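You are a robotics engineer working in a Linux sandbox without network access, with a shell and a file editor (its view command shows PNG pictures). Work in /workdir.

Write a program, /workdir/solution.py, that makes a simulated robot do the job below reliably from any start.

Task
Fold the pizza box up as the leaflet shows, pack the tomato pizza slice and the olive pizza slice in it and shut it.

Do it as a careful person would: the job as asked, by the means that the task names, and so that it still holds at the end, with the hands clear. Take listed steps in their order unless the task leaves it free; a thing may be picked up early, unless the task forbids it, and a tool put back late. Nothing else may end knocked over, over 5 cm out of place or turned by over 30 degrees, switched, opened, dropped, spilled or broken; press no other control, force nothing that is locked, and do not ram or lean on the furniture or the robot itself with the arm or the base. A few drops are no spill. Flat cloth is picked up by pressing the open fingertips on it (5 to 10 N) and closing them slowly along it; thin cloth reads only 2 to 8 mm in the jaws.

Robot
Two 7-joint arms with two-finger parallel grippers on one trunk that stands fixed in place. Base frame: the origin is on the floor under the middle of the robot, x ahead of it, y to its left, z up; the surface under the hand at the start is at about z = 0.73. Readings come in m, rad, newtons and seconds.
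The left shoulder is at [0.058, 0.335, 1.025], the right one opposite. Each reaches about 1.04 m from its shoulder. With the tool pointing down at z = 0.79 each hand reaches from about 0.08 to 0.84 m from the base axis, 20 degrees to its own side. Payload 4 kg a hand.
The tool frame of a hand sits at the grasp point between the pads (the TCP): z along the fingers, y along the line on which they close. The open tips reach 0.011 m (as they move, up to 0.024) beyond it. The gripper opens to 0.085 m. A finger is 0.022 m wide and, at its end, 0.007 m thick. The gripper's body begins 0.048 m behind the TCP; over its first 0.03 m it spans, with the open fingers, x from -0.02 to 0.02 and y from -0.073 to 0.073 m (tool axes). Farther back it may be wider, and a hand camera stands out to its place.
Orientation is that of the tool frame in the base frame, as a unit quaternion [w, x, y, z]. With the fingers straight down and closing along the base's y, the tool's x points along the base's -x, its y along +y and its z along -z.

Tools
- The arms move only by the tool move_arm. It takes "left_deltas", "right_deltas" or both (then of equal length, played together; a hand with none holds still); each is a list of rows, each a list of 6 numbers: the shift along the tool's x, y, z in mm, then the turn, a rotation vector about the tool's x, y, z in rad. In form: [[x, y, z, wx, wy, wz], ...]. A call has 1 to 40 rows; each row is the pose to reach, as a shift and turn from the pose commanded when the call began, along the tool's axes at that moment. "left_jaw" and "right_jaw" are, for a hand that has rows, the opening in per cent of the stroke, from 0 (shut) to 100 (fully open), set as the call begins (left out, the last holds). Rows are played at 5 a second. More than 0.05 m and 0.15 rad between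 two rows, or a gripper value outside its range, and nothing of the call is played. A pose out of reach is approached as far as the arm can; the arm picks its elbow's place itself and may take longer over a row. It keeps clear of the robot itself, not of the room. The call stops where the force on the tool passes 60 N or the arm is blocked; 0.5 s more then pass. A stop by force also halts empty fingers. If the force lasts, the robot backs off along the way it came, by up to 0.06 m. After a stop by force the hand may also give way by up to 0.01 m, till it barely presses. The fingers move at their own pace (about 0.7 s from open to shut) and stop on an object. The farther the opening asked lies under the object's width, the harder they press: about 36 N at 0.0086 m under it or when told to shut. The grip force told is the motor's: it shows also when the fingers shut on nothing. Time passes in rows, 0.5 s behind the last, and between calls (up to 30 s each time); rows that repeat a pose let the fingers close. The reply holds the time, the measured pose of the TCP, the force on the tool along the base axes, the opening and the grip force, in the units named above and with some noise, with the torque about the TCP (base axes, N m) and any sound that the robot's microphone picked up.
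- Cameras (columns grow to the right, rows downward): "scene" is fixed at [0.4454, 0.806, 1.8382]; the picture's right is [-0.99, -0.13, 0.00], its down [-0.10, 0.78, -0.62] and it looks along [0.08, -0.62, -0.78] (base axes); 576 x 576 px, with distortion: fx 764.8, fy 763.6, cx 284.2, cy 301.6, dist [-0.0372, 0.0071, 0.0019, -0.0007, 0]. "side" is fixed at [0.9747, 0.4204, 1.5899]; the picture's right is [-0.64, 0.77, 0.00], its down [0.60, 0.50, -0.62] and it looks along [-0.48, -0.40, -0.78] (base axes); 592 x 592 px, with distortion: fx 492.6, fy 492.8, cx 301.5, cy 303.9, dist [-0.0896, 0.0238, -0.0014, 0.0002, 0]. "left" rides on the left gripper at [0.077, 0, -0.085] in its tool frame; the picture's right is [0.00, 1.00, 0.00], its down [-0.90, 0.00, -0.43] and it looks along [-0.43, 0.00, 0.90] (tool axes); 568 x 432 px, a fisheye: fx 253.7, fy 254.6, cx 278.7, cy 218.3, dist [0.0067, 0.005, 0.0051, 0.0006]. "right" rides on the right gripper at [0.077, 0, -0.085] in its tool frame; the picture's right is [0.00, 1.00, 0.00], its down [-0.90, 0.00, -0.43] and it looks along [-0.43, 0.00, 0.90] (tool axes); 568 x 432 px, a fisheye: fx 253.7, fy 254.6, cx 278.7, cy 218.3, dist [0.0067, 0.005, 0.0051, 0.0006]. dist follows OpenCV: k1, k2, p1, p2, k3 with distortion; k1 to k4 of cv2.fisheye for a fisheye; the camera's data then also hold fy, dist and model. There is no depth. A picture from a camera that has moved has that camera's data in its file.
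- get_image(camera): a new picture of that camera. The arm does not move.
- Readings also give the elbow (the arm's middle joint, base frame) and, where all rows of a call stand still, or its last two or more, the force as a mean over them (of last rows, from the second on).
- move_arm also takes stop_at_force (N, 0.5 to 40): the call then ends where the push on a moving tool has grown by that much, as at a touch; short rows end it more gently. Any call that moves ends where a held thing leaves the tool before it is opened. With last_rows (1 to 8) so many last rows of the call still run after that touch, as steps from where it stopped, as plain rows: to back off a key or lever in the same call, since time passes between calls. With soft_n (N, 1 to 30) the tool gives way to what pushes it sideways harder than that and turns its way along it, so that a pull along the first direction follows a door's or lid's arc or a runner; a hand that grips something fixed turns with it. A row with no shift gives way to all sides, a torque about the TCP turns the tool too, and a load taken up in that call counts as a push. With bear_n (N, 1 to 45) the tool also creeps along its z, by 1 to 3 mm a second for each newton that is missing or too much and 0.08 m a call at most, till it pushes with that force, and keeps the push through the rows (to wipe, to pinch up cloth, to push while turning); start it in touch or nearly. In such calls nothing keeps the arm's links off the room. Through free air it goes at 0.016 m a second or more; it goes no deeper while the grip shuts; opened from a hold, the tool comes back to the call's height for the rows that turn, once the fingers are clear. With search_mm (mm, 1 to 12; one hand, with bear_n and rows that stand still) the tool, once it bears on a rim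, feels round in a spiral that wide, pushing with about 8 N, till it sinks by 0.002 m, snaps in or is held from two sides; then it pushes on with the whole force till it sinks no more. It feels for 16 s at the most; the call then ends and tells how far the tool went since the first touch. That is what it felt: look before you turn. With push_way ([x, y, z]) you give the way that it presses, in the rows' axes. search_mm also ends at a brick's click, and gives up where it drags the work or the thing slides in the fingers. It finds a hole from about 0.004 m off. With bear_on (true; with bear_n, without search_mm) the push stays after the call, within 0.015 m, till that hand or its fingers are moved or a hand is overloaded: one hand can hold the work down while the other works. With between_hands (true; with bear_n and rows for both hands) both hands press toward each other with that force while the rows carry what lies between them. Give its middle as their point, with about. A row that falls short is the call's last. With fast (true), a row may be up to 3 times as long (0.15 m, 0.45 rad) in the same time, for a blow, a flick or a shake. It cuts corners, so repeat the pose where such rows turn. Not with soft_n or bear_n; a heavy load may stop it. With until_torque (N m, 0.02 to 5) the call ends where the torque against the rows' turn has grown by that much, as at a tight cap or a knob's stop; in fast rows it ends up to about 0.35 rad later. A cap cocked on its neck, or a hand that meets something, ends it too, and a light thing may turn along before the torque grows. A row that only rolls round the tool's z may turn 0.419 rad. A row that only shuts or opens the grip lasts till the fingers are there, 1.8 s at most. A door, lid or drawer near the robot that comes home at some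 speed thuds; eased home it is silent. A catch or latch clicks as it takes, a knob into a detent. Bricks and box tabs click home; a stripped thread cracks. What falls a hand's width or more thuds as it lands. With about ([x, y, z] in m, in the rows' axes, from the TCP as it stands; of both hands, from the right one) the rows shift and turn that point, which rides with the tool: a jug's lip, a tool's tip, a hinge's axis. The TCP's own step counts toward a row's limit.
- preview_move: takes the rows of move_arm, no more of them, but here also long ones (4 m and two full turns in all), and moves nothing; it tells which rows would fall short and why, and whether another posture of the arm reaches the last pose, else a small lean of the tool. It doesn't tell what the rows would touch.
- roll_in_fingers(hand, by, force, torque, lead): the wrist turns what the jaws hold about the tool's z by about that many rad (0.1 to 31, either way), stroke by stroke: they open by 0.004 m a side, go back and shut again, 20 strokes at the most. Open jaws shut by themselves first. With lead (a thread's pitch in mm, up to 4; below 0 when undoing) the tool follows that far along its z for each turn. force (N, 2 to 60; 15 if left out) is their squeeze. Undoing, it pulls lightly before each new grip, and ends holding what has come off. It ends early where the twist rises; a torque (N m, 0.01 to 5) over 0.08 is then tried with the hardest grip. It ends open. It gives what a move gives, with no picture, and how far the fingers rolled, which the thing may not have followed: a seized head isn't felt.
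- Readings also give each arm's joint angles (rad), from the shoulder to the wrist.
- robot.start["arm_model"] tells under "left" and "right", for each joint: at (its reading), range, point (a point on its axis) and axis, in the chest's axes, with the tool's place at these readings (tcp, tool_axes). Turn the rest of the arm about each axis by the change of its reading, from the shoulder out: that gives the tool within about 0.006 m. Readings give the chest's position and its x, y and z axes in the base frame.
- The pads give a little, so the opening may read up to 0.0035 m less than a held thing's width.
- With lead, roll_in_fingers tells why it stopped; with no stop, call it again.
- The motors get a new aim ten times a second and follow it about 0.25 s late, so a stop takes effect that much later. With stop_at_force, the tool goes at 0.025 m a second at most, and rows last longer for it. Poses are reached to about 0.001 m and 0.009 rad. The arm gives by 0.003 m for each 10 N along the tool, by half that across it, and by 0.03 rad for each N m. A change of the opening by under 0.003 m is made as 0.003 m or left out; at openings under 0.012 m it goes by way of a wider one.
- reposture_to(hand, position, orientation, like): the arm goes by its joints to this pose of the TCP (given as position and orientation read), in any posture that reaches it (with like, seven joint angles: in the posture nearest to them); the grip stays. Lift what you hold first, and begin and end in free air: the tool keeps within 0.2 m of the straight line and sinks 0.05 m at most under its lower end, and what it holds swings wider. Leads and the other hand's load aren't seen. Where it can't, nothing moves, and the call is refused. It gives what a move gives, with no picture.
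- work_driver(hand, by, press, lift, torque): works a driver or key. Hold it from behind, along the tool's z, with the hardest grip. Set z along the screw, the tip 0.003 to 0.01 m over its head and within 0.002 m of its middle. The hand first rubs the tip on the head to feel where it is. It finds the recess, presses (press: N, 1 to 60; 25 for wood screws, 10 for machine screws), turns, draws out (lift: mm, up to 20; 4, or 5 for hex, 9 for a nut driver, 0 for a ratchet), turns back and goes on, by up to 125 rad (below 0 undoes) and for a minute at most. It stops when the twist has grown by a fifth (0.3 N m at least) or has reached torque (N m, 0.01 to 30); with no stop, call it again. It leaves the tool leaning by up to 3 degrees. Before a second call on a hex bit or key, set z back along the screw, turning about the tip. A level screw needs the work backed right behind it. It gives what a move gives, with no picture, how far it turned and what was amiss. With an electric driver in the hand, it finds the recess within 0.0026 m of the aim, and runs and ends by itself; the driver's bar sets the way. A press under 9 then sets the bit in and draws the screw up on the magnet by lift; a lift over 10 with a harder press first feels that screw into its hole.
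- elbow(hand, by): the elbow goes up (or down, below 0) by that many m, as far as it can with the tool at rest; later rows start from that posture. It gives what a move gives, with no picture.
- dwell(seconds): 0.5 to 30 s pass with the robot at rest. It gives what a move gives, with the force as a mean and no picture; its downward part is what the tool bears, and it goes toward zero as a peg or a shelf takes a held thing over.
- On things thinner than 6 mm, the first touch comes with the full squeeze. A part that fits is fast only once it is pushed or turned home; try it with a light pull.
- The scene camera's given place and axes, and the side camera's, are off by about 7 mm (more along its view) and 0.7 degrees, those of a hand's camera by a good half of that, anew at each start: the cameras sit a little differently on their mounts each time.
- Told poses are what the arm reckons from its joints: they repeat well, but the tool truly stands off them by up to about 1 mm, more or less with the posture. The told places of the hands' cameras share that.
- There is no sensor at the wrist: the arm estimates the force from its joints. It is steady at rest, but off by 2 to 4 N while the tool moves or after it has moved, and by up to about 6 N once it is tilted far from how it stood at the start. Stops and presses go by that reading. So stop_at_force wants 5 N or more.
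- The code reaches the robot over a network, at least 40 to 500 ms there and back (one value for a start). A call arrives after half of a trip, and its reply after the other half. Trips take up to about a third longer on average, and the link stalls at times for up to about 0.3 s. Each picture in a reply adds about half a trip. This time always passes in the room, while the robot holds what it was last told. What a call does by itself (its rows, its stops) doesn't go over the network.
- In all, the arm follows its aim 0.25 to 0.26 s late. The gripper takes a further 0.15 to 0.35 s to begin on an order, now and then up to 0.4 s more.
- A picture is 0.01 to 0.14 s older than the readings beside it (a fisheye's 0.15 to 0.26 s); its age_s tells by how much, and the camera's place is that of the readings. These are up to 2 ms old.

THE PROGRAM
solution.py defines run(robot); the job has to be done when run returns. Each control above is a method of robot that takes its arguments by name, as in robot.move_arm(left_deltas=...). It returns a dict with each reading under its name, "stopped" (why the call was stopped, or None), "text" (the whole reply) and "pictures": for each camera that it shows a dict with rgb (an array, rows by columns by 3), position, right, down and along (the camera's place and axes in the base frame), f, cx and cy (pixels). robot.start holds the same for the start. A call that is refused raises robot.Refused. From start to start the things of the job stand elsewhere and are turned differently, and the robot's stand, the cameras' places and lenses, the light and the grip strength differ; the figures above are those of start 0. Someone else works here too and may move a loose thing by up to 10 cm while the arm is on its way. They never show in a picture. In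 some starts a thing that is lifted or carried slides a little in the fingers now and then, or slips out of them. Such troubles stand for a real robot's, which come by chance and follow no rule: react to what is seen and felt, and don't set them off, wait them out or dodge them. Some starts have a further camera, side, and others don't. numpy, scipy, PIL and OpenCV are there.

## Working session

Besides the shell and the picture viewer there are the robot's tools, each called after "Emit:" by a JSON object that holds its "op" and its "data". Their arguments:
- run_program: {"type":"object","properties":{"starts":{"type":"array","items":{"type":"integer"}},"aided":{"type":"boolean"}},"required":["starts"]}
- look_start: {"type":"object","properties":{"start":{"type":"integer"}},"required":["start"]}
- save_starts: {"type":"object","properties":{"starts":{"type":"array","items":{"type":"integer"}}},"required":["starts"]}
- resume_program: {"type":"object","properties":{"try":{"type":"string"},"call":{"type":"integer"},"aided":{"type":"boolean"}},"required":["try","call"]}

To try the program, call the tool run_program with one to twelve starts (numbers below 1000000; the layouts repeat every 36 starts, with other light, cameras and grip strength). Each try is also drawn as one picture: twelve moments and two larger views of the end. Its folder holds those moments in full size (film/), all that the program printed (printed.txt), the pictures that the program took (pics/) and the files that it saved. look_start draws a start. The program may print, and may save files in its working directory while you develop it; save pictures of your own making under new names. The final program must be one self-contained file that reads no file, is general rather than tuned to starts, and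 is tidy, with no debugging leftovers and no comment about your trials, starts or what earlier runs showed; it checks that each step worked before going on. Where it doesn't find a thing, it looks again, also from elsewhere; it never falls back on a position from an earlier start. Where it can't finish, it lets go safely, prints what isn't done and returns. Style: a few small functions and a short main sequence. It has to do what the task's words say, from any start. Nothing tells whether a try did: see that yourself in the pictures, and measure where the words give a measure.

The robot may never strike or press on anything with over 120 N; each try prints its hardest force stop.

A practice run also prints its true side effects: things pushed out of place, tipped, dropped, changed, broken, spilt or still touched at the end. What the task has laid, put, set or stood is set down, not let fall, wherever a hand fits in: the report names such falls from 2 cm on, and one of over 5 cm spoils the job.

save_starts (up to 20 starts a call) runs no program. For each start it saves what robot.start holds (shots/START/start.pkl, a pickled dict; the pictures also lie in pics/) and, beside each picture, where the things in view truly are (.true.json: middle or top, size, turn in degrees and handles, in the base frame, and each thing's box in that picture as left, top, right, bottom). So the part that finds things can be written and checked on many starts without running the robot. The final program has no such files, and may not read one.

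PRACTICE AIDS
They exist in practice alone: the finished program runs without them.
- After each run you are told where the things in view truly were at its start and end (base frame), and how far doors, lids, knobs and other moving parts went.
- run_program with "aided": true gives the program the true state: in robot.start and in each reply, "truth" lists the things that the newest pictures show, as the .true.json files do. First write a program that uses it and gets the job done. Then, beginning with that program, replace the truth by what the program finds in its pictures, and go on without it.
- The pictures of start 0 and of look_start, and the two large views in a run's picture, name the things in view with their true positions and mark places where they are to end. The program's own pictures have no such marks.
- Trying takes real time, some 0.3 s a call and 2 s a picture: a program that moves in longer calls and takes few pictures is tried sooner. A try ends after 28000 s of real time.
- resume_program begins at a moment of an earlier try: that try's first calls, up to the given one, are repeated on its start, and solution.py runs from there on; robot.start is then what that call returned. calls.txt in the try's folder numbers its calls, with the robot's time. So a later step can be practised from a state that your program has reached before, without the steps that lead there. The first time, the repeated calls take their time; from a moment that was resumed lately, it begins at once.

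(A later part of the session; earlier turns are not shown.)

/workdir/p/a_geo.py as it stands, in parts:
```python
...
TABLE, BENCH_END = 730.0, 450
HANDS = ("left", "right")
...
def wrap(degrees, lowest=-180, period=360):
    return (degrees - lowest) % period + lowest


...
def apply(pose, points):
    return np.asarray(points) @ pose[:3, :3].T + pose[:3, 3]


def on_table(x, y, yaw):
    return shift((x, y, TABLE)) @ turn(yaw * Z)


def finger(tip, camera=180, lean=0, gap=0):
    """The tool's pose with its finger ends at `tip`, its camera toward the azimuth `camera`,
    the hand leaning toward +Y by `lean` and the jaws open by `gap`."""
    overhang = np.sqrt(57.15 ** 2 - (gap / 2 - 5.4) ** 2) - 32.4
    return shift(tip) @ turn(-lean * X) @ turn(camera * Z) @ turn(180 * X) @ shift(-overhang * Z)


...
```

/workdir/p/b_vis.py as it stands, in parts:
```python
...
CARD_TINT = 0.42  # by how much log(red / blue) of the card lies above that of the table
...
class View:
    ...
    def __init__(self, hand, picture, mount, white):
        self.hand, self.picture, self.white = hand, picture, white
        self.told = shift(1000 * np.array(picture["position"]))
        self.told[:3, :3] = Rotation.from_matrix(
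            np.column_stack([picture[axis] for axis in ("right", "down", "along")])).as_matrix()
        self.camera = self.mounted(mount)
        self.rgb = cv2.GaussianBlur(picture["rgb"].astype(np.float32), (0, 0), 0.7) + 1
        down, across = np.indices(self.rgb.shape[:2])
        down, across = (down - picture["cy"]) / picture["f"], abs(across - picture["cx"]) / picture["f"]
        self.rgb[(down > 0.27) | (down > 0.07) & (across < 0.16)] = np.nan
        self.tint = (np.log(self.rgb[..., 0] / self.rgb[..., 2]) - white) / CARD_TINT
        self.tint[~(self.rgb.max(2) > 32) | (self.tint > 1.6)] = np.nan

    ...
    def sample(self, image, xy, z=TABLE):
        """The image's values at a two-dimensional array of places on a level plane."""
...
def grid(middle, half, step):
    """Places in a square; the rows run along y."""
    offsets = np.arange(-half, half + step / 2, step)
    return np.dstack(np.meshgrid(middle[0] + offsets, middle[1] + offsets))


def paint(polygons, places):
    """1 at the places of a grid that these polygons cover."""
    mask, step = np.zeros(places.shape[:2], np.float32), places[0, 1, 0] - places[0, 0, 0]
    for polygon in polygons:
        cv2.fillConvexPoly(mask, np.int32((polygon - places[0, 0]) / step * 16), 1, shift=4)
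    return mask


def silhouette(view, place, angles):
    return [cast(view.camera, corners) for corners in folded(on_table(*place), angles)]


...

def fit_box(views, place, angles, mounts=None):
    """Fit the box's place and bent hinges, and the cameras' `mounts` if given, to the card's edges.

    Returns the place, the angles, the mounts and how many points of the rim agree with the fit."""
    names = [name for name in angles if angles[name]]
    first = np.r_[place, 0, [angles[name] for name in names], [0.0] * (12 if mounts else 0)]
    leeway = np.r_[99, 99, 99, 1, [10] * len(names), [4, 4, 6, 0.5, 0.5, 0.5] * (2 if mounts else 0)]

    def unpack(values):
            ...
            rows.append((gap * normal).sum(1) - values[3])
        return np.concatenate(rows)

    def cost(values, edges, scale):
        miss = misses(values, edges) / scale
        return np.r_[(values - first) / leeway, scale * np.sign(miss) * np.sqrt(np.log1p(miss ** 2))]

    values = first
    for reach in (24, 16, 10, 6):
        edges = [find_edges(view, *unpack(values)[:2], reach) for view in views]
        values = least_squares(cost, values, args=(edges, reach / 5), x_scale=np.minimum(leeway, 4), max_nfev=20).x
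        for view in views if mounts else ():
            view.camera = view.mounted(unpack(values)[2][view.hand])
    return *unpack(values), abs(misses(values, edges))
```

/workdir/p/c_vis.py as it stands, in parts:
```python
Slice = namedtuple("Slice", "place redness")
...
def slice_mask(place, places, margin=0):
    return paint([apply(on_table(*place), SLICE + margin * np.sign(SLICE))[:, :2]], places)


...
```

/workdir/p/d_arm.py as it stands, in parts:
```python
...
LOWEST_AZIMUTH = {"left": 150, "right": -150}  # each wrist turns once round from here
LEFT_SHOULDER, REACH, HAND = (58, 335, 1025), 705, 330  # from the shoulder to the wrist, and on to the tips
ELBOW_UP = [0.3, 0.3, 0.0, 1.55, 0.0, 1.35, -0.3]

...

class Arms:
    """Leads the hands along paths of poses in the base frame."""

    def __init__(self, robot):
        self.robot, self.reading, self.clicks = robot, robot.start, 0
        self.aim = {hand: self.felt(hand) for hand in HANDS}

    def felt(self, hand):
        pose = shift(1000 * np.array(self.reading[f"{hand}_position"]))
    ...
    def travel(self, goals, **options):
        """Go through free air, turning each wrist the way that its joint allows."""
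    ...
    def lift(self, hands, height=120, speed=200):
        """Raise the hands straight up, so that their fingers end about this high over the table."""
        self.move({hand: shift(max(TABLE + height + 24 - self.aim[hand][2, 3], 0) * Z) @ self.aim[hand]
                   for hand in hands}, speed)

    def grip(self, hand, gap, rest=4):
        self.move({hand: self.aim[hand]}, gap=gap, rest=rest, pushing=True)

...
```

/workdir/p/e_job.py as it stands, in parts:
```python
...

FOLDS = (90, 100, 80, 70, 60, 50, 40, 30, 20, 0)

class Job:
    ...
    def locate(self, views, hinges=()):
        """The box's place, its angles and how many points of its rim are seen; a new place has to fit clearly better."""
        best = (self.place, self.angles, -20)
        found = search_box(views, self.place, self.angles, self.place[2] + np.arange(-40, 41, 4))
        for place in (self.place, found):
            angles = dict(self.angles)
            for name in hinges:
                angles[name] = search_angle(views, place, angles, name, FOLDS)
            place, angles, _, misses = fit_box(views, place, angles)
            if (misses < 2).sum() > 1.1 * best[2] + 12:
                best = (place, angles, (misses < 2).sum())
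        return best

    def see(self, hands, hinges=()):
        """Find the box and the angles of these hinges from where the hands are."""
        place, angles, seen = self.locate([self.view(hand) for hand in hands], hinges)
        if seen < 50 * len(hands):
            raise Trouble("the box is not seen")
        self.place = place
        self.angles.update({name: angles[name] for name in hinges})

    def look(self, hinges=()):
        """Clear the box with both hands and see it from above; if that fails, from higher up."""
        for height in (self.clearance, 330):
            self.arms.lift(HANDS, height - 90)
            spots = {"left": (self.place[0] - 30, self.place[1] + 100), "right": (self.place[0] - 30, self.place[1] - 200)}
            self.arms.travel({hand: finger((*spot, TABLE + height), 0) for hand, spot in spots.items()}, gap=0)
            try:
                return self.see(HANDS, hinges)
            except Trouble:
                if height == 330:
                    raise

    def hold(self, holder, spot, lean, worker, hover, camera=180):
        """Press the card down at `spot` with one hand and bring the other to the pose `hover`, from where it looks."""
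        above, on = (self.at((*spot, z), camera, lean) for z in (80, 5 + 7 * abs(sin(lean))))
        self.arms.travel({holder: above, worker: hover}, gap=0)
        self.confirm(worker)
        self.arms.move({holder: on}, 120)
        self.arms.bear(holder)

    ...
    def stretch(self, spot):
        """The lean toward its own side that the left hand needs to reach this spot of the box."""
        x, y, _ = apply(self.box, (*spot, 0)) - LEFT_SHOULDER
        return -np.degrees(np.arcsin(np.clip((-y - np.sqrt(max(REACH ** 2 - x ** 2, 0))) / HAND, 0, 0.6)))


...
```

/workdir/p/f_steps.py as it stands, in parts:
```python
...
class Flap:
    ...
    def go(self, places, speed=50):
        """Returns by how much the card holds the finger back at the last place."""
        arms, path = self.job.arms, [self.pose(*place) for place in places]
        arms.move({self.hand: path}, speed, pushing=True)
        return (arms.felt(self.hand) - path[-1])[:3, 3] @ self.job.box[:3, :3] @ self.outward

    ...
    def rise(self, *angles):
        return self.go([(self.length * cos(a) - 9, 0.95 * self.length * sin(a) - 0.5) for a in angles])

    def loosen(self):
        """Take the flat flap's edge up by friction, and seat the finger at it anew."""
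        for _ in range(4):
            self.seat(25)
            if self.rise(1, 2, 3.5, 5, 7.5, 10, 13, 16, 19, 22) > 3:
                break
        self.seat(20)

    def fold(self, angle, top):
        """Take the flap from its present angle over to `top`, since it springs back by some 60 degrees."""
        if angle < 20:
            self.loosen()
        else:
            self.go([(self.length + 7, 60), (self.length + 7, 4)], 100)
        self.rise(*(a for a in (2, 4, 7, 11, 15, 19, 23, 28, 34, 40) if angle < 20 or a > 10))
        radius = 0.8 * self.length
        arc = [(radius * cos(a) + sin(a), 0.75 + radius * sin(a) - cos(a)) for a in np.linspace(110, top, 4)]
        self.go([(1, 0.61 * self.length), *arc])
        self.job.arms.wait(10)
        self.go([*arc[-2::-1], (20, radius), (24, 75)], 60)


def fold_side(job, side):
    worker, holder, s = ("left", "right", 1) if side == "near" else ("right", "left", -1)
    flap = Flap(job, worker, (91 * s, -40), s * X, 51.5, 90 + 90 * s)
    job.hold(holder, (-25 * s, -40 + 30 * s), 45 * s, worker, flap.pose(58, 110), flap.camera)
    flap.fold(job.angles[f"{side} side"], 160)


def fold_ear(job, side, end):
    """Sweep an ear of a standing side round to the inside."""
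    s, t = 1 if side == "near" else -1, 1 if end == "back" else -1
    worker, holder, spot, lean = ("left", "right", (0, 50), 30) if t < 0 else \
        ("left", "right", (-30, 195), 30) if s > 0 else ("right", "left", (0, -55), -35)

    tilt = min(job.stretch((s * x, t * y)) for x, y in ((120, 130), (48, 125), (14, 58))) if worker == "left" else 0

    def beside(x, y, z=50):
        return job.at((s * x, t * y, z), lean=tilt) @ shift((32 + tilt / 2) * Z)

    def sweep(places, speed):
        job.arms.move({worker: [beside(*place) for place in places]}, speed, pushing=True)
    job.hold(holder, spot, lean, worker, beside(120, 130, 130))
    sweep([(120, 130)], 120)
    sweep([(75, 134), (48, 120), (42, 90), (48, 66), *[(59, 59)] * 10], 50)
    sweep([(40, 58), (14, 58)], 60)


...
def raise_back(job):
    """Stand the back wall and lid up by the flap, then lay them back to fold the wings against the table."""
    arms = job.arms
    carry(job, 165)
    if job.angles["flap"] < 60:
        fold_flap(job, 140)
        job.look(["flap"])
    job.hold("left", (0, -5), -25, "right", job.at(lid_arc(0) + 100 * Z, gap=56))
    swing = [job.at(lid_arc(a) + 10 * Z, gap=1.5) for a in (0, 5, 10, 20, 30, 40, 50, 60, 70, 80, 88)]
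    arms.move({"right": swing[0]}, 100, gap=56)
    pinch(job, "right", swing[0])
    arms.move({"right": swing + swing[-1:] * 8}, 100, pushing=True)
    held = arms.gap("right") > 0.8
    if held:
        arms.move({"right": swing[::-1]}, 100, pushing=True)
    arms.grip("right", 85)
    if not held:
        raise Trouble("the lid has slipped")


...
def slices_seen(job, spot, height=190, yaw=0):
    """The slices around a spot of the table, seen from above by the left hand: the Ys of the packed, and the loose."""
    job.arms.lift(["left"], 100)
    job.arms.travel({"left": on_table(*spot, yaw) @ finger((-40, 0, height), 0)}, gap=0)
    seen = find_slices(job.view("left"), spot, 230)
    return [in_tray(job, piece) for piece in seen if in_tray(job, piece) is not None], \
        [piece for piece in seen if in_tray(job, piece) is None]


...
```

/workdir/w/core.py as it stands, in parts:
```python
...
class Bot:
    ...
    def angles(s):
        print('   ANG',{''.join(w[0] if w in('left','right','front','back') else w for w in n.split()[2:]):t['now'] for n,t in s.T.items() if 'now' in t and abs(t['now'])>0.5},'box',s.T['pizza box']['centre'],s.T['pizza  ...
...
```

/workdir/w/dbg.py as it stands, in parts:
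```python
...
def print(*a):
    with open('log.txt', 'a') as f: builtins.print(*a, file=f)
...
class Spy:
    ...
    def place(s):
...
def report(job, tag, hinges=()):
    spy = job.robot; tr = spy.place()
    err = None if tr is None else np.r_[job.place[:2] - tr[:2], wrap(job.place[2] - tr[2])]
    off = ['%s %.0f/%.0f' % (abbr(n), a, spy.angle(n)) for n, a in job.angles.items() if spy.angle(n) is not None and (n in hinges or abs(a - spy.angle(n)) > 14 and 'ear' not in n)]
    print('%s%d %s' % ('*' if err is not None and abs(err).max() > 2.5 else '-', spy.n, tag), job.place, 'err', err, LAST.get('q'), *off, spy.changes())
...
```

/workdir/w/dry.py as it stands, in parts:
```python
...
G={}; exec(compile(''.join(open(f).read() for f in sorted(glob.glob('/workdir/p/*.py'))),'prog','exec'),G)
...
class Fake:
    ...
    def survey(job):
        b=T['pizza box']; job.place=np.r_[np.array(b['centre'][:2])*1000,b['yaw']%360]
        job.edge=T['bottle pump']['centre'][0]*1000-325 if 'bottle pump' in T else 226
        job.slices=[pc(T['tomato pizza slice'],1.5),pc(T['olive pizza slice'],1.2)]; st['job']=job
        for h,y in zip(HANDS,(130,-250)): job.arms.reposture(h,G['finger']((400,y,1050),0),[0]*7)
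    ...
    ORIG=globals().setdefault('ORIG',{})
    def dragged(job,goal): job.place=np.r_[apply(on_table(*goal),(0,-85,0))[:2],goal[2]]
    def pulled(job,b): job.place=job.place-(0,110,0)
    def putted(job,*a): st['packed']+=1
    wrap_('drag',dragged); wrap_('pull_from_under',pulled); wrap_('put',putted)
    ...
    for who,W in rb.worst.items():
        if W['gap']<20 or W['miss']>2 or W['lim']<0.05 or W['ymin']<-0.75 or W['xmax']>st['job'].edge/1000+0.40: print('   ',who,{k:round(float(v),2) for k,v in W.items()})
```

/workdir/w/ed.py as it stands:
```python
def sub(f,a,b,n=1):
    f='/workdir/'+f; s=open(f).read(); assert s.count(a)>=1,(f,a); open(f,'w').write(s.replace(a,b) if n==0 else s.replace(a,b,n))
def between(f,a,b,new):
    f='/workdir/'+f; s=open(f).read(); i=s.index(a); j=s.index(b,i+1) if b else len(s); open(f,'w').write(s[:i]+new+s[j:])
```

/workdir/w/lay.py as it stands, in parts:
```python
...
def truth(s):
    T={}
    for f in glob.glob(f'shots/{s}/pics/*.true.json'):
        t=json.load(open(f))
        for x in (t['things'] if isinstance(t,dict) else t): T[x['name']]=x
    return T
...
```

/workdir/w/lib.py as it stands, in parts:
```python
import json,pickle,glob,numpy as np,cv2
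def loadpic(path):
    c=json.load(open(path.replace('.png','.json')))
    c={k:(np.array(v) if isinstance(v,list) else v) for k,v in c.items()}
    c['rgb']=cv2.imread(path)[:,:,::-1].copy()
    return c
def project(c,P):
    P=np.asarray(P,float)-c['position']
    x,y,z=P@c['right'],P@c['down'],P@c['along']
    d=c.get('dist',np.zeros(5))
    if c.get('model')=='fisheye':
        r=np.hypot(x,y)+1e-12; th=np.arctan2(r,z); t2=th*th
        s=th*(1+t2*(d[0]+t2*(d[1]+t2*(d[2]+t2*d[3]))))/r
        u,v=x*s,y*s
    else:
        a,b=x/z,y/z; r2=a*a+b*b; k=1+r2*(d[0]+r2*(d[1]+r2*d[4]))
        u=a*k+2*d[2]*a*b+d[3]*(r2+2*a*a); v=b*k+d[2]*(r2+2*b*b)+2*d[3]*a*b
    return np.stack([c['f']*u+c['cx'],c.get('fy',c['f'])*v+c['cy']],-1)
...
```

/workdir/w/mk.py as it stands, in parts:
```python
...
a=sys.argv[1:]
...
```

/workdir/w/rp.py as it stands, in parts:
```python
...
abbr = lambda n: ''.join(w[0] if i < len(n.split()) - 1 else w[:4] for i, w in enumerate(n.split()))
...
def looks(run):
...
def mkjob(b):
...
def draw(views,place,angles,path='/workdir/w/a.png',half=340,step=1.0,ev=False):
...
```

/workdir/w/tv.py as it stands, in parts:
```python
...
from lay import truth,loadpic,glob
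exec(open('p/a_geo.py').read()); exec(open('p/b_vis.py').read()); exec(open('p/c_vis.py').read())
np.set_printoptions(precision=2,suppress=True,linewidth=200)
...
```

View /workdir/w/a.png

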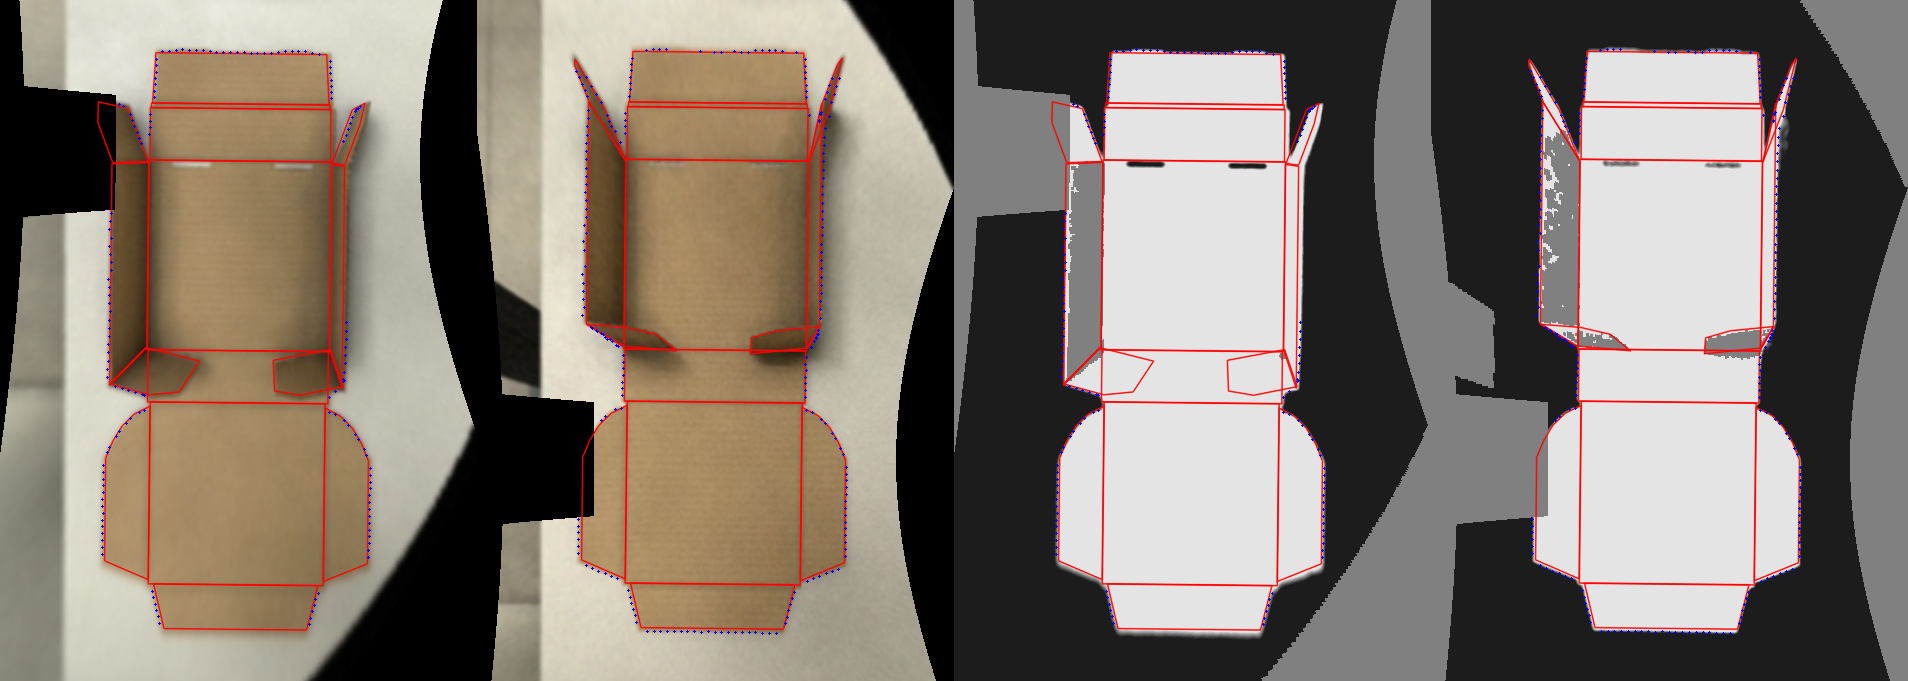

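```bash
cd /workdir; python3 - <<'EOF'
import sys; sys.path.insert(0,'/workdir/w')
from rp import *
np.set_printoptions(precision=2)
for run,n in (('048_start89',86),('048_start55',107),('048_start64',82),('047_start40',174),('047_start40',269)):
    r=[r for r in looks(run) if r['n']==n][0]; V=r['views'](); A={k:v or 0 for k,v in r['angles'].items()}
    S=[Slice(*p) for p in r['before']['slices']]
    for v in V:
        pl=grid(r['truth'][:2]+(0,100),450,1.5); rgb=v.sample(v.rgb,pl); m=cv2.erode(paint(silhouette(v,r['truth'],A),pl),np.ones((5,5)))>0
        t=(np.log(rgb[...,0]/rgb[...,2])-v.white)/CARD_TINT; g=np.log(rgb[...,0]/rgb[...,1])/np.log(rgb[...,1]/rgb[...,2]*1.0); rg=np.log(rgb[...,0]/rgb[...,1])
        ok=np.isfinite(t)
        o=[run,v.hand,'white %.2f'%v.white,'card t',np.percentile(t[m&ok],[1,50,90,99]),'rg',np.percentile(rg[m&ok],[50]),np.percentile(rg[m&ok&(t>1.4)],[50,95]) if (m&ok&(t>1.4)).any() else None,'dark',np.percentile(rgb[m&ok][:,0],[1,50]).round()]
        mid=(S[0].place+S[1].place)/2; rgb=v.sample(v.rgb,pl,TABLE+12); b=(np.linalg.norm(pl-mid[:2],axis=2)<78)&(slice_mask(S[0].place,pl,12)==0)&(slice_mask(S[1].place,pl,12)==0)
        t=(np.log(rgb[...,0]/rgb[...,2])-v.white)/CARD_TINT; rg=np.log(rgb[...,0]/rgb[...,1]); b&=np.isfinite(t)&(rgb[...,0]>32)
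        if b.sum()>30: o+=['board t',np.percentile(t[b],[10,50,90]),'rg',np.percentile(rg[b],[10,50,90])]
        print(*o)
EOF
```

```text
048_start89 left white 0.07 card t [0.89 1.02 1.31 1.89] rg [0.17] [0.26 0.3 ] dark [37. 89.] board t [1.31 1.53 1.79] rg [0.32 0.35 0.39]
048_start89 right white 0.13 card t [0.85 0.98 1.13 1.85] rg [0.19] [0.28 0.32] dark [43. 97.]
048_start55 left white 0.17 card t [0.87 1.02 1.28 1.86] rg [0.2] [0.28 0.34] dark [38. 99.] board t [1.26 1.38 1.5 ] rg [0.34 0.37 0.39]
048_start55 right white 0.11 card t [0.83 0.97 1.25 1.76] rg [0.16] [0.24 0.28] dark [ 44. 109.] board t [1.01 1.5  1.67] rg [0.13 0.32 0.38]
048_start64 left white 0.11 card t [0.86 1.01 1.07 1.58] rg [0.2] [0.27 0.29] dark [ 50. 128.] board t [1.01 1.22 1.45] rg [0.29 0.34 0.37]
048_start64 right white 0.09 card t [0.78 1.02 1.1  1.67] rg [0.19] [0.27 0.3 ] dark [ 45. 110.] board t [1.31 1.44 1.54] rg [0.34 0.38 0.39]
047_start40 left white 0.17 card t [0.91 1.03 1.42 2.36] rg [0.23] [0.33 0.42] dark [25. 83.] board t [1.01 1.3  1.5 ] rg [0.29 0.38 0.42]
047_start40 right white 0.25 card t [0.88 1.01 2.09 2.87] rg [0.25] [0.39 0.49] dark [25. 99.] board t [1.44 1.6  1.72] rg [0.42 0.45 0.47]
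047_start40 left white 0.17 card t [0.9  1.03 1.73 2.35] rg [0.23] [0.33 0.4 ] dark [27. 75.] board t [0.83 1.04 1.36] rg [0.3  0.34 0.39]
047_start40 right white 0.25 card t [0.88 1.03 2.18 2.85] rg [0.26] [0.39 0.48] dark [27. 84.] board t [1.54 1.67 1.77] rg [0.44 0.46 0.48]<stdin>:9: RuntimeWarning: divide by zero encountered in divide
```

```bash
cd /workdir; cat > w/ev.py <<'EOF'
"""ev.py runs...: replay all looks with the present vision code"""
import sys; sys.path.insert(0,'/workdir/w')
from rp import *
from multiprocessing import Pool
def one(run):
    out=[]; E=[]
    for r in looks(run):
        if r['truth'] is None: continue
        j=mkjob(r['before']); T=r['angles']
        for n in j.angles:
            if 'ear' in n and (j.angles[n]==0) and (j.angles[n.split()[0]+' side']>50 or n.split()[0]+' side' in r['hinges']): j.angles[n]=-12
        if 'lid' in r['hinges']: j.angles.update({'lid':90,'back wall':90})
        p,a,seen=j.locate(r['views'](),r['hinges']); e=np.r_[p[:2]-r['truth'][:2],wrap(p[2]-r['truth'][2])]; E.append(e)
        bad=[f'{abbr(n)} {a[n]:.0f}/{T[n]:.0f}' for n in r['hinges'] if T[n] is not None and abs(a[n]-T[n])>10]
        if bad or abs(e).max()>2.2: out.append(f"  {run} {r['n']} {e} {seen} {bad}")
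    return out,np.array(E)
if __name__=='__main__':
    R=Pool(2).map(one,sys.argv[1:]); 
    for o,e in R: print('\n'.join(o))
    E=np.vstack([e for o,e in R]); np.set_printoptions(precision=2); print(len(E),'mean',E.mean(0),'rms',np.sqrt((E**2).mean(0)))
EOF
python3 - <<'EOF'
import sys; sys.path.insert(0,'/workdir/w')
from ed import *
sub('p/e_job.py','FOLDS = (90, 100, 80, 70, 60, 50, 40, 30, 20, 0)','FOLDS = (90, 100, 80, 70, 60, 50, 40, 30, 20, 0, -12, -24)')
EOF
RUNS="048_start89 048_start55 048_start64 047_start40 044_start40 044_start64 044_start89"; time OMP_NUM_THREADS=1 python3 w/ev.py $RUNS
python3 - <<'EOF'
import sys; sys.path.insert(0,'/workdir/w')
from ed import *
sub('p/b_vis.py','''        self.tint = (np.log(self.rgb[..., 0] / self.rgb[..., 2]) - white) / CARD_TINT
        self.tint[~(self.rgb.max(2) > 32) | (self.tint > 1.6)] = np.nan''','''        self.tint = np.minimum((np.log(self.rgb[..., 0] / self.rgb[..., 2]) - white) / CARD_TINT, 1)
        self.tint[~(self.rgb.max(2) > 22)] = np.nan''')
EOF
time OMP_NUM_THREADS=1 python3 w/ev.py $RUNS
```

```text
  048_start64 71 [ 5.4 -1.3 -1.1] 385 []
  048_start64 82 [ 0.2 -1.2  0. ] 406 ['fbear 90/-32']
  048_start64 104 [ 3.9 -0.3 -0.7] 359 []
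  048_start64 115 [ 5.1 -1.2 -0.8] 366 []
  047_start40 213 [ 1.1 -3.5 -0.1] 431 []
  047_start40 239 [ 1.  -2.3 -0.2] 425 []
  047_start40 256 [ 1.5 -2.5 -0. ] 550 []
  044_start40 54 [ 3.1 -1.  -0.5] 116 []
  044_start40 159 [ 0.  -1.1  0.1] 309 ['fwall 79/50']
  044_start40 176 [ 0.1 -0.8 -0. ] 294 ['fwall 76/51']
  044_start64 26 [ 1.8 -2.5 -0.3] 102 []
  044_start64 74 [-0.2 -1.6 -0.2] 366 ['fbear 96/84']
  044_start89 34 [ 4.6 -0.7 -0.2] 89 []
  044_start89 72 [-2.7 -1.4 -0.2] 61 []
  044_start89 83 [ 4.  -3.1 -0.2] 108 []
91 mean [ 0.59 -0.93 -0.12] rms [1.43 1.23 0.22]


  048_start64 71 [ 5.3 -1.2 -1. ] 390 []
  048_start64 82 [ 4.2 -1.1 -0.7] 397 ['fbear 90/-32']
  048_start64 104 [ 3.9 -0.2 -0.6] 366 []
  048_start64 115 [ 5.1 -1.2 -0.8] 368 []
  047_start40 213 [ 0.8 -2.6  0. ] 422 []
  044_start40 87 [ 0.1 -2.5 -0.3] 106 []
  044_start40 159 [-0.  -1.   0.2] 352 ['fwall 79/50']
  044_start40 176 [ 0.3 -0.7 -0. ] 344 ['fwall 86/51']
  044_start64 26 [ 1.8 -2.4 -0.3] 102 []
  044_start64 74 [-0.1 -1.6 -0.2] 368 ['fbear 97/84']
  044_start89 34 [ 4.6 -0.8 -0.2] 89 []
  044_start89 72 [-2.3 -1.4 -0.3] 119 []
  044_start89 83 [ 3.1 -3.5 -0.2] 106 []
91 mean [ 0.7  -0.82 -0.12] rms [1.43 1.15 0.23]
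real	0m30.902s
user	0m56.625s
sys	0m0.853s

real	0m31.678s
user	0m57.278s
sys	0m1.418s
```

```bash
cd /workdir; python3 - <<'EOF'
import sys; sys.path.insert(0,'/workdir/w')
from ed import *
sub('p/b_vis.py','def fit_box(views, place, angles, mounts=None):','def fit_box(views, place, angles, reaches=(24, 16, 10, 6), mounts=None):')
sub('p/b_vis.py','for reach in (24, 16, 10, 6):','for reach in reaches:')
sub('p/e_job.py','for place in (self.place, found):','for place, reaches in ((self.place, (9, 7, 6)), (found, (24, 16, 10, 6))):')
sub('p/e_job.py','fit_box(views, place, angles)','fit_box(views, place, angles, reaches)')
EOF
RUNS="048_start89 048_start55 048_start64 047_start40 044_start40 044_start64 044_start89"; time OMP_NUM_THREADS=1 python3 w/ev.py $RUNS; python3 - <<'EOF'
import sys; sys.path.insert(0,'/workdir/w')
from lay import truth
import numpy as np
for s in range(36):
    T=truth(s); l=T.get('pizza box leaflet'); b=T['pizza box']; bo=T['serving board']
    e=T['bottle pump']['centre'][0]*1000-325 if 'bottle pump' in T else None
    print(s,'edge',e and round(e),'leaf',l and (np.round(np.array(l['centre'][:2])*1000),round(l['yaw']),np.round(np.array(l['size'])*1000)),'box',np.round(np.array(b['centre'][:2])*1000),round(b['yaw']%360),'board',np.round(np.array(bo['centre'][:2])*1000))
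EOF
```

```text
  048_start64 71 [ 5.4 -1.4 -1.1] 393 []
  048_start64 82 [ 4.3 -1.2 -0.7] 396 ['fbear 90/-32']
  048_start64 93 [ 2.3 -0.5 -0.5] 362 []
  048_start64 104 [ 4.2 -0.2 -0.7] 363 []
  048_start64 115 [ 5.1 -1.2 -0.8] 368 []
  047_start40 213 [ 1.2 -0.7 -0. ] 492 ['flap 75/39']
  044_start40 87 [ 0.4 -2.3 -0.3] 108 []
  044_start40 159 [ 0.2 -1.   0.1] 333 ['fwall 77/50']
  044_start40 176 [ 0.2 -0.7 -0. ] 350 ['fwall 73/51']
  044_start64 26 [ 1.8 -2.4 -0.3] 102 []
  044_start64 74 [-0.1 -1.6 -0.2] 368 ['fbear 97/84']
  044_start89 34 [ 4.6 -0.8 -0.2] 89 []
  044_start89 72 [-2.3 -1.3 -0.3] 119 []
  044_start89 83 [ 3.2 -3.5 -0.2] 105 []
91 mean [ 0.75 -0.81 -0.12] rms [1.47 1.11 0.24]
0 edge None leaf None box [ 588. -156.] 171 board [548. 232.]
1 edge 276 leaf None box [456. -75.] 167 board [526. 261.]
2 edge None leaf (array([ 739., -272.]), -88, array([420., 193., 265.])) box [ 490. -229.] 185 board [508. 179.]
real	0m31.639s
user	0m55.723s
sys	0m2.275s
Traceback (most recent call last):
  File "<stdin>", line 5, in <module>
KeyError: 'serving board'
```

```bash
cd /workdir; python3 - <<'EOF'
import sys; sys.path.insert(0,'/workdir/w')
from rp import *
r=[r for r in looks('048_start64') if r['n']==71][0]
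V=r['views'](); A={k:v or 0 for k,v in r['angles'].items()}
j=mkjob(r['before']); j.angles.update({n:-12 for n in j.angles if 'ear' in n}); print(j.place,r['truth'])
p,a,s=j.locate(V,r['hinges']); print(p,{k:round(v) for k,v in a.items() if v},s)
print(fit_box(V,r['truth'],A,(9,7,6))[:2])
a=draw(V,p,a,None); b=draw(V,r['truth'],A,None); cv2.imwrite('/workdir/w/a.png',np.hstack([a,b]))
for s in range(36):
    T=truth(s); l=T.get('pizza box leaflet'); b=T['pizza box']; bo=T['olive pizza slice']
    e=T['bottle pump']['centre'][0]*1000-325 if 'bottle pump' in T else None
    print(s,'edge',e and round(e),'leaf',l and (np.round(np.array(l['centre'][:2])*1000).tolist(),round(l['yaw'])),'box',np.round(np.array(b['centre'][:2])*1000),round(b['yaw']%360),'olive',np.round(np.array(bo['centre'][:2])*1000))
EOF
```

```text
[ 404.6 -305.1  180.7] [ 403.2 -306.4  180.3]
[ 408.6 -307.6  179.2] {'near side': -4, 'near wing': 3, 'near back ear': -29, 'near front ear': -20, 'far side': 99, 'far back ear': -30, 'far front ear': 10} 346
(array([ 403.3, -307.3,  180.2]), {'base': 0, 'front wall': 0, 'wall top': np.float64(-0.5008744122082971), 'inner wall': 0, 'back wall': 0, 'lid': 0, 'flap': np.float64(0.7507019068537234), 'near side': np.float64(93.97996994242669), 'near wing': np.float64(1.4503135771240863), 'near back ear': np.float64(-33.10133688059725), 'near front ear': np.float64(-32.62306005106272), 'far side': np.float64(92.72010517676372), 'far wing': np.float64(2.4856250233384967), 'far back ear': np.float64(-31.64891273487629), 'far front ear': np.float64(-31.75298775247605)})
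0 edge None leaf None box [ 588. -156.] 171 olive [590. 225.]
1 edge 276 leaf None box [456. -75.] 167 olive [565. 279.]
2 edge None leaf ([739.0, -272.0], -88) box [ 490. -229.] 185 olive [469. 163.]
3 edge 226 leaf None box [426.   0.] 207 olive [458. 289.]
4 edge 176 leaf ([732.0, -117.0], -72) box [367. -83.] 180 olive [394. 251.]
5 edge None leaf None box [ 574. -226.] 163 olive [429. 137.]
6 edge None leaf None box [ 460. -281.] 187 olive [568. 119.]
7 edge 176 leaf ([662.0, -217.0], -87) box [ 388. -208.] 180 olive [371. 242.]
8 edge None leaf None box [ 452. -217.] 189 olive [553. 205.]
9 edge 226 leaf ([738.0, -269.0], -107) box [ 397. -149.] 167 olive [453. 222.]
10 edge 226 leaf ([761.0, -55.0], -89) box [345. -12.] 185 olive [439. 248.]
11 edge 326 leaf None box [522. -71.] 182 olive [554. 247.]
12 edge None leaf None box [ 569. -233.] 198 olive [592. 101.]
13 edge 226 leaf ([709.0, -192.0], -90) box [ 372. -153.] 203 olive [483. 295.]
14 edge None leaf ([722.0, -124.0], -85) box [ 410. -141.] 200 olive [499. 125.]
15 edge None leaf None box [ 495. -100.] 147 olive [381. 240.]
16 edge None leaf ([746.0, -193.0], -109) box [ 449. -179.] 156 olive [384. 224.]
17 edge 326 leaf None box [572. -18.] 207 olive [591. 267.]
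18 edge None leaf None box [ 484. -226.] 178 olive [619. 159.]
19 edge 176 leaf ([692.0, -135.0], -86) box [ 417. -125.] 165 olive [412.  95.]
20 edge 226 leaf ([797.0, -208.0], -78) box [ 457. -154.] 170 olive [497. 172.]
21 edge 326 leaf None box [ 476. -280.] 179 olive [578.  88.]
22 edge 176 leaf ([681.0, -51.0], -78) box [333. -35.] 179 olive [364. 214.]
23 edge None leaf None box [ 405. -162.] 168 olive [530. 225.]
24 edge None leaf None box [ 458. -316.] 195 olive [554.  89.]
25 edge 176 leaf ([702.0, -286.0], -80) box [ 386. -205.] 196 olive [347. 188.]
26 edge 226 leaf ([745.0, -174.0], -110) box [ 379. -247.] 186 olive [378. 160.]
27 edge None leaf None box [ 493. -160.] 39 olive [410. 316.]
28 edge None leaf ([724.0, -328.0], -103) box [ 401. -299.] 187 olive [473.  50.]
29 edge 276 leaf None box [467. -44.] 208 olive [429. 307.]
30 edge 276 leaf ([780.0, -242.0], -89) box [ 436. -100.] 164 olive [446. 184.]
31 edge 176 leaf None box [398. -76.] 176 olive [331. 199.]
32 edge 226 leaf ([801.0, -142.0], -101) box [ 389. -164.] 213 olive [478. 216.]
33 edge None leaf ([803.0, -96.0], -80) box [ 503. -197.] 161 olive [523. 232.]
34 edge None leaf ([732.0, -177.0], -94) box [ 387. -286.] 178 olive [421. 150.]
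35 edge 226 leaf ([685.0, -206.0], -90) box [ 390. -193.] 162 olive [494. 218.]
```

View /workdir/w/a.png

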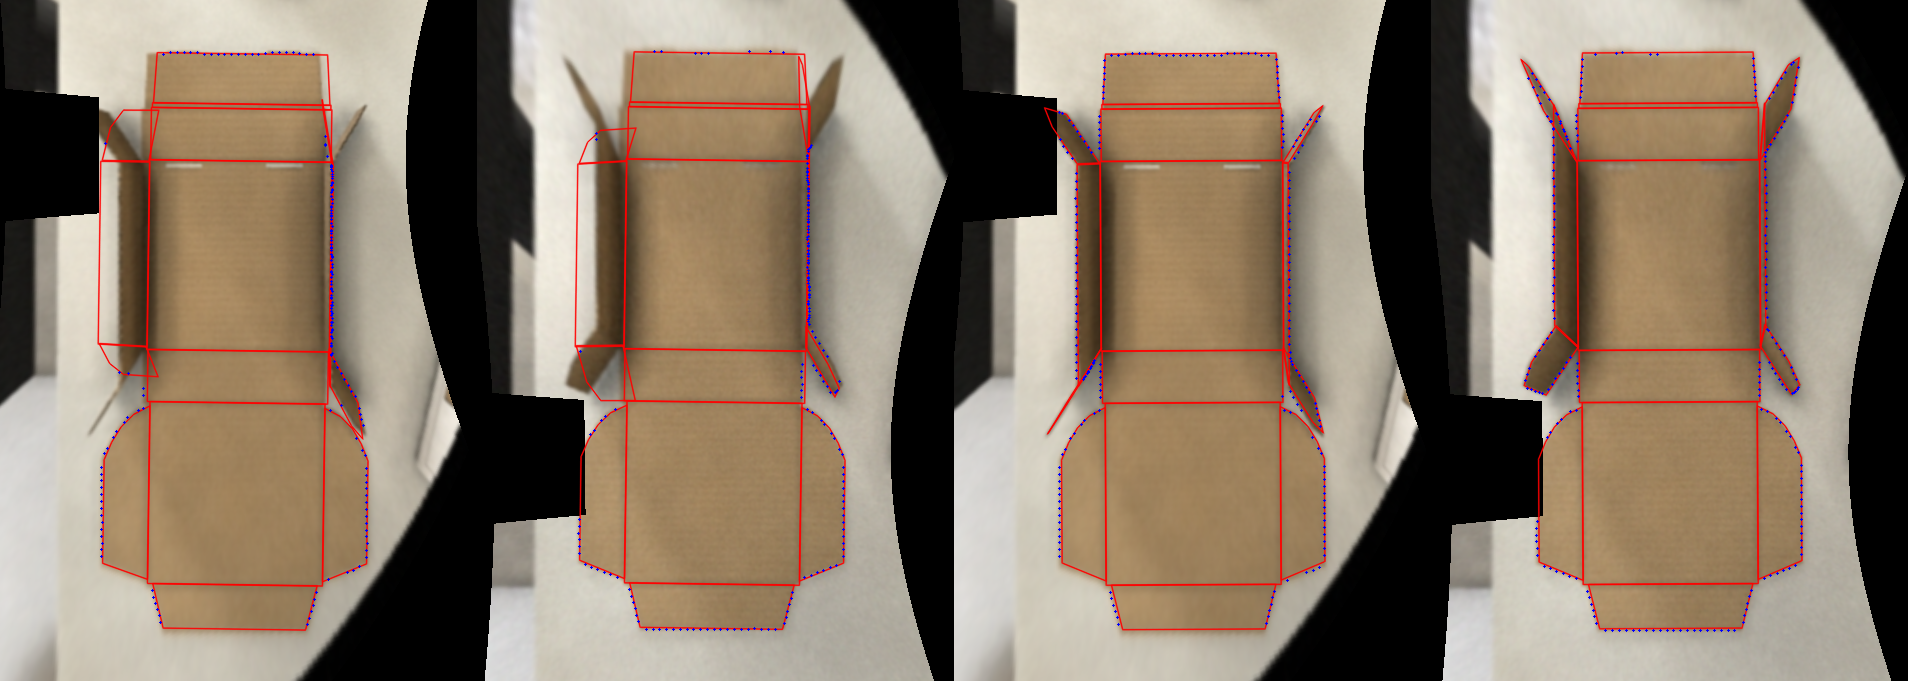

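```bash
cd /workdir; sed -i "s/if 'ear' in n and/if n.endswith(' ear') and/" w/ev.py; sed -i "s/and 'ear' not in n)/and not n.endswith(' ear'))/" w/dbg.py; RUNS="048_start89 048_start55 048_start64 047_start40 044_start40 044_start64 044_start89"; OMP_NUM_THREADS=1 python3 w/ev.py $RUNS; python3 - <<'EOF'
import sys; sys.path.insert(0,'/workdir/w')
from rp import *
r=[r for r in looks('047_start40') if r['n']==213][0]
V=r['views'](); A={k:v or 0 for k,v in r['angles'].items()}
j=mkjob(r['before']); 
p,a,s=j.locate(V,r['hinges']); print(p,{k:round(v) for k,v in a.items() if v},s,{k:round(v) for k,v in A.items() if v})
a=draw(V,p,a,None); b=draw(V,r['truth'],A,None); cv2.imwrite('/workdir/w/a.png',np.hstack([a,b]))
EOF
```

```text
  048_start64 71 [ 5.  -1.3 -1.1] 393 []
  048_start64 82 [ 4.  -1.2 -0.7] 399 ['fbear 90/-32']
  048_start64 104 [ 4.  -0.2 -0.7] 360 []
  047_start40 213 [ 1.1 -0.6  0. ] 475 ['flap 76/39']
  044_start40 126 [ 0.7  2.3 -0.3] 130 []
  044_start40 159 [ 0.3 -1.   0.1] 333 ['fwall 82/50']
  044_start40 176 [ 0.2 -0.7 -0. ] 351 ['fwall 76/51']
  044_start64 26 [ 1.8 -2.4 -0.3] 102 []
  044_start64 74 [ 0.  -1.6 -0.2] 368 ['fbear 96/84']
  044_start89 34 [ 4.6 -0.8 -0.2] 89 []
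  044_start89 72 [-2.3 -1.4 -0.3] 121 []
  044_start89 83 [ 3.2 -3.5 -0.2] 105 []
91 mean [ 0.65 -0.81 -0.12] rms [1.31 1.12 0.24]
[358.8 -11.9 179.8] {'front wall': 91, 'wall top': 91, 'inner wall': 93, 'flap': 76, 'near side': 89, 'near back ear': 85, 'near front ear': 88, 'far side': 92, 'far back ear': 88, 'far front ear': 88} 475 {'front wall': 90, 'wall top': 92, 'inner wall': 87, 'back wall': 0, 'lid': 4, 'flap': 39, 'near side': 89, 'near wing': 0, 'near back ear': 82, 'near front ear': 90, 'far side': 89, 'far wing': 0, 'far back ear': 83, 'far front ear': 90}
```

View /workdir/w/a.png

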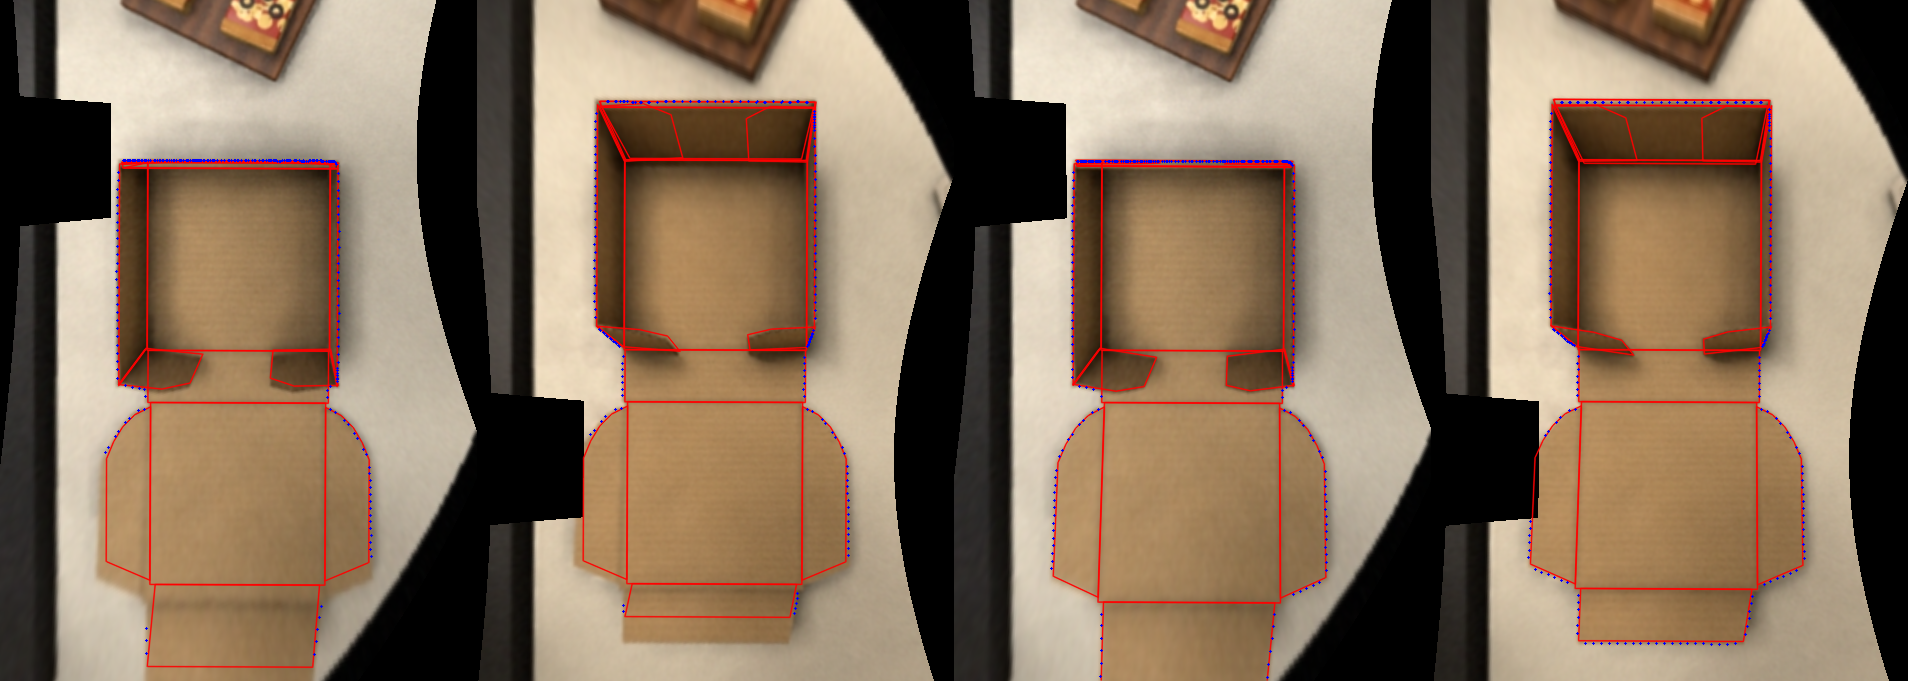

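```bash
cd /workdir; cat > /tmp/e2.py <<'EOF'
import sys; sys.path.insert(0,'/workdir/w')
from ed import *
F='p/f_steps.py'; E='p/e_job.py'
sub(F,'''    flap.fold(job.angles[f"{side} side"], 160)
''','''    flap.fold(job.angles[f"{side} side"], 154)
    job.angles.update({f"{side} back ear": -12, f"{side} front ear": -12})
''')
sub(F,'((120, 130), (48, 125), (14, 58))','((136, 132), (48, 125), (14, 58))')
sub(F,'''beside(120, 130, 130))
    sweep([(120, 130)], 120)''','''beside(136, 132, 130))
    sweep([(136, 132)], 80)''')
sub(F,'''        if angle < 20:
            self.loosen()
        else:
            self.go([(self.length + 7, 60), (self.length + 7, 4)], 100)
        self.rise(*(a for a in (2, 4, 7, 11, 15, 19, 23, 28, 34, 40) if angle < 20 or a > 10))
''','''        if angle < 20:
            for _ in range(3):
                self.loosen()
                if self.rise(2, 4, 7, 11, 15, 19, 23) > 3:
                    break
        else:
            self.go([(self.length + 7, 60), (self.length + 7, 4)], 100)
            self.rise(11, 17, 23)
        self.rise(28, 34, 40)
''')
sub(F,'''    arms.grip("right", 85)
    if not held''','''    arms.grip("right", 85)
    job.angles.update({"lid": 3, "flap": 40})
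    if not held''')
between(E,'    def look(self','    def hold(','''    def look(self, hinges=()):
        """Clear the box with both hands and see it from above; if that fails, from higher up."""
        for height in (self.clearance, 330):
            self.arms.lift(HANDS, height - 90)
            self.arms.travel({hand: overhead(hand, self.place[:2] + (-30, aside), height)
                              for hand, aside in zip(HANDS, (100, -200))}, gap=0)
            try:
                return self.see(HANDS, hinges)
            except Trouble:
                if height == 330:
                    raise

''')
sub(E,'apply(self.box, (*spot, 0)) - LEFT_SHOULDER','apply(self.box, (*spot, 0)) - SHOULDERS["left"]')
sub('p/d_arm.py','''LEFT_SHOULDER, REACH, HAND = (58, 335, 1025), 705, 330  # from the shoulder to the wrist, and on to the tips
''','''SHOULDERS = {"left": np.array([58, 335, 1025]), "right": np.array([58, -335, 1025])}
REACH, HAND = 705, 330  # from the shoulder to the wrist, and on to the tips
''')
sub('p/d_arm.py','''class Arms:''','''def overhead(hand, spot, height, camera=0):
    """An upright hand at this height over a spot of the table, or as near to it as the arm reaches."""
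    shoulder = SHOULDERS[hand]
    way, reach = spot - shoulder[:2], np.sqrt(REACH ** 2 - (TABLE + height + HAND - shoulder[2]) ** 2)
    return finger((*shoulder[:2] + way * min(1, reach / np.linalg.norm(way)), TABLE + height), camera)


class Arms:''')
sub(F,'''    job.arms.travel({"left": on_table(*spot, yaw) @ finger((-40, 0, height), 0)}, gap=0)''',
'''    job.arms.travel({"left": overhead("left", apply(on_table(*spot, yaw), -40 * X)[:2], height, yaw)}, gap=0)''')
sub('w/dry.py',"    def dragged(job,goal): job.place=np.r_[apply(on_table(*goal),(0,-85,0))[:2],goal[2]]",
"""    def dragged(job,goal):
        m=np.r_[apply(job.box,(0,85,0))[:2],job.place[2]]; w=goal-m; w[2]=G['wrap'](w[2]); m=m+w/max(1,np.linalg.norm(w[:2])/140,abs(w[2])/35)
        job.place=np.r_[apply(on_table(*m),(0,-85,0))[:2],m[2]]""")
sub('w/dry.py',"if W['gap']<20 or W['miss']>2 or W['lim']<0.05 or W['ymin']<-0.75 or W['xmax']>st['job'].edge/1000+0.40:","if W['gap']<(10 if 'lock' in who else 15) or W['miss']>2 or W['lim']<0.04 or W['ymin']<-0.75 or W['xmax']>st['job'].edge/1000+0.43:")
sub('w/dry.py',"job.edge=T['bottle pump']['centre'][0]*1000-325 if 'bottle pump' in T else 226","job.edge=T['bottle pump']['centre'][0]*1000-325 if 'bottle pump' in T else {27:276,0:326,5:326,12:326,6:276,24:276,18:276}.get(lay,226)")
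EOF
python3 /tmp/e2.py; (OMP_NUM_THREADS=1 python3 w/dry.py 27 0 6 24 12 5 > /tmp/d1.txt &  OMP_NUM_THREADS=1 python3 w/dry.py 21 28 34 19 11 3 > /tmp/d2.txt; wait); cat /tmp/d1.txt /tmp/d2.txt; python3 w/mk.py
```

```text
layout 27 calls 262 t 598 edge 276 board 180 [391 -10 180]
layout 0 calls 238 t 557 edge 326 board 137 [441 -10 180]
layout 6 calls 238 t 553 edge 276 board -31 [ 391. -166.  180.]
    pack.pick {'gap': 999.0, 'miss': 0.0, 'lim': 0.89, 'ymin': -0.04, 'xmax': 0.71}
layout 24 calls 238 t 555 edge 276 board -33 [ 391. -168.  180.]
layout 12 calls 238 t 564 edge 326 board 18 [ 441. -117.  180.]
layout 5 calls 238 t 557 edge 326 board 47 [441. -88. 180.]
layout 21 calls 238 t 554 edge 326 board 27 [ 441. -108.  180.]
layout 28 calls 238 t 558 edge 226 board -40 [ 341. -175.  180.]
layout 34 calls 238 t 553 edge 226 board -2 [ 341. -137.  180.]
layout 19 calls 244 t 568 edge 176 board 8 [ 310. -127.  180.]
layout 11 calls 238 t 555 edge 326 board 139 [441. -10. 180.]
layout 3 calls 238 t 553 edge 226 board 221 [341. -10. 180.]
    lay_out.drag {'gap': 999.0, 'miss': 0.23, 'lim': -0.04, 'ymin': -0.42, 'xmax': 0.6}
```

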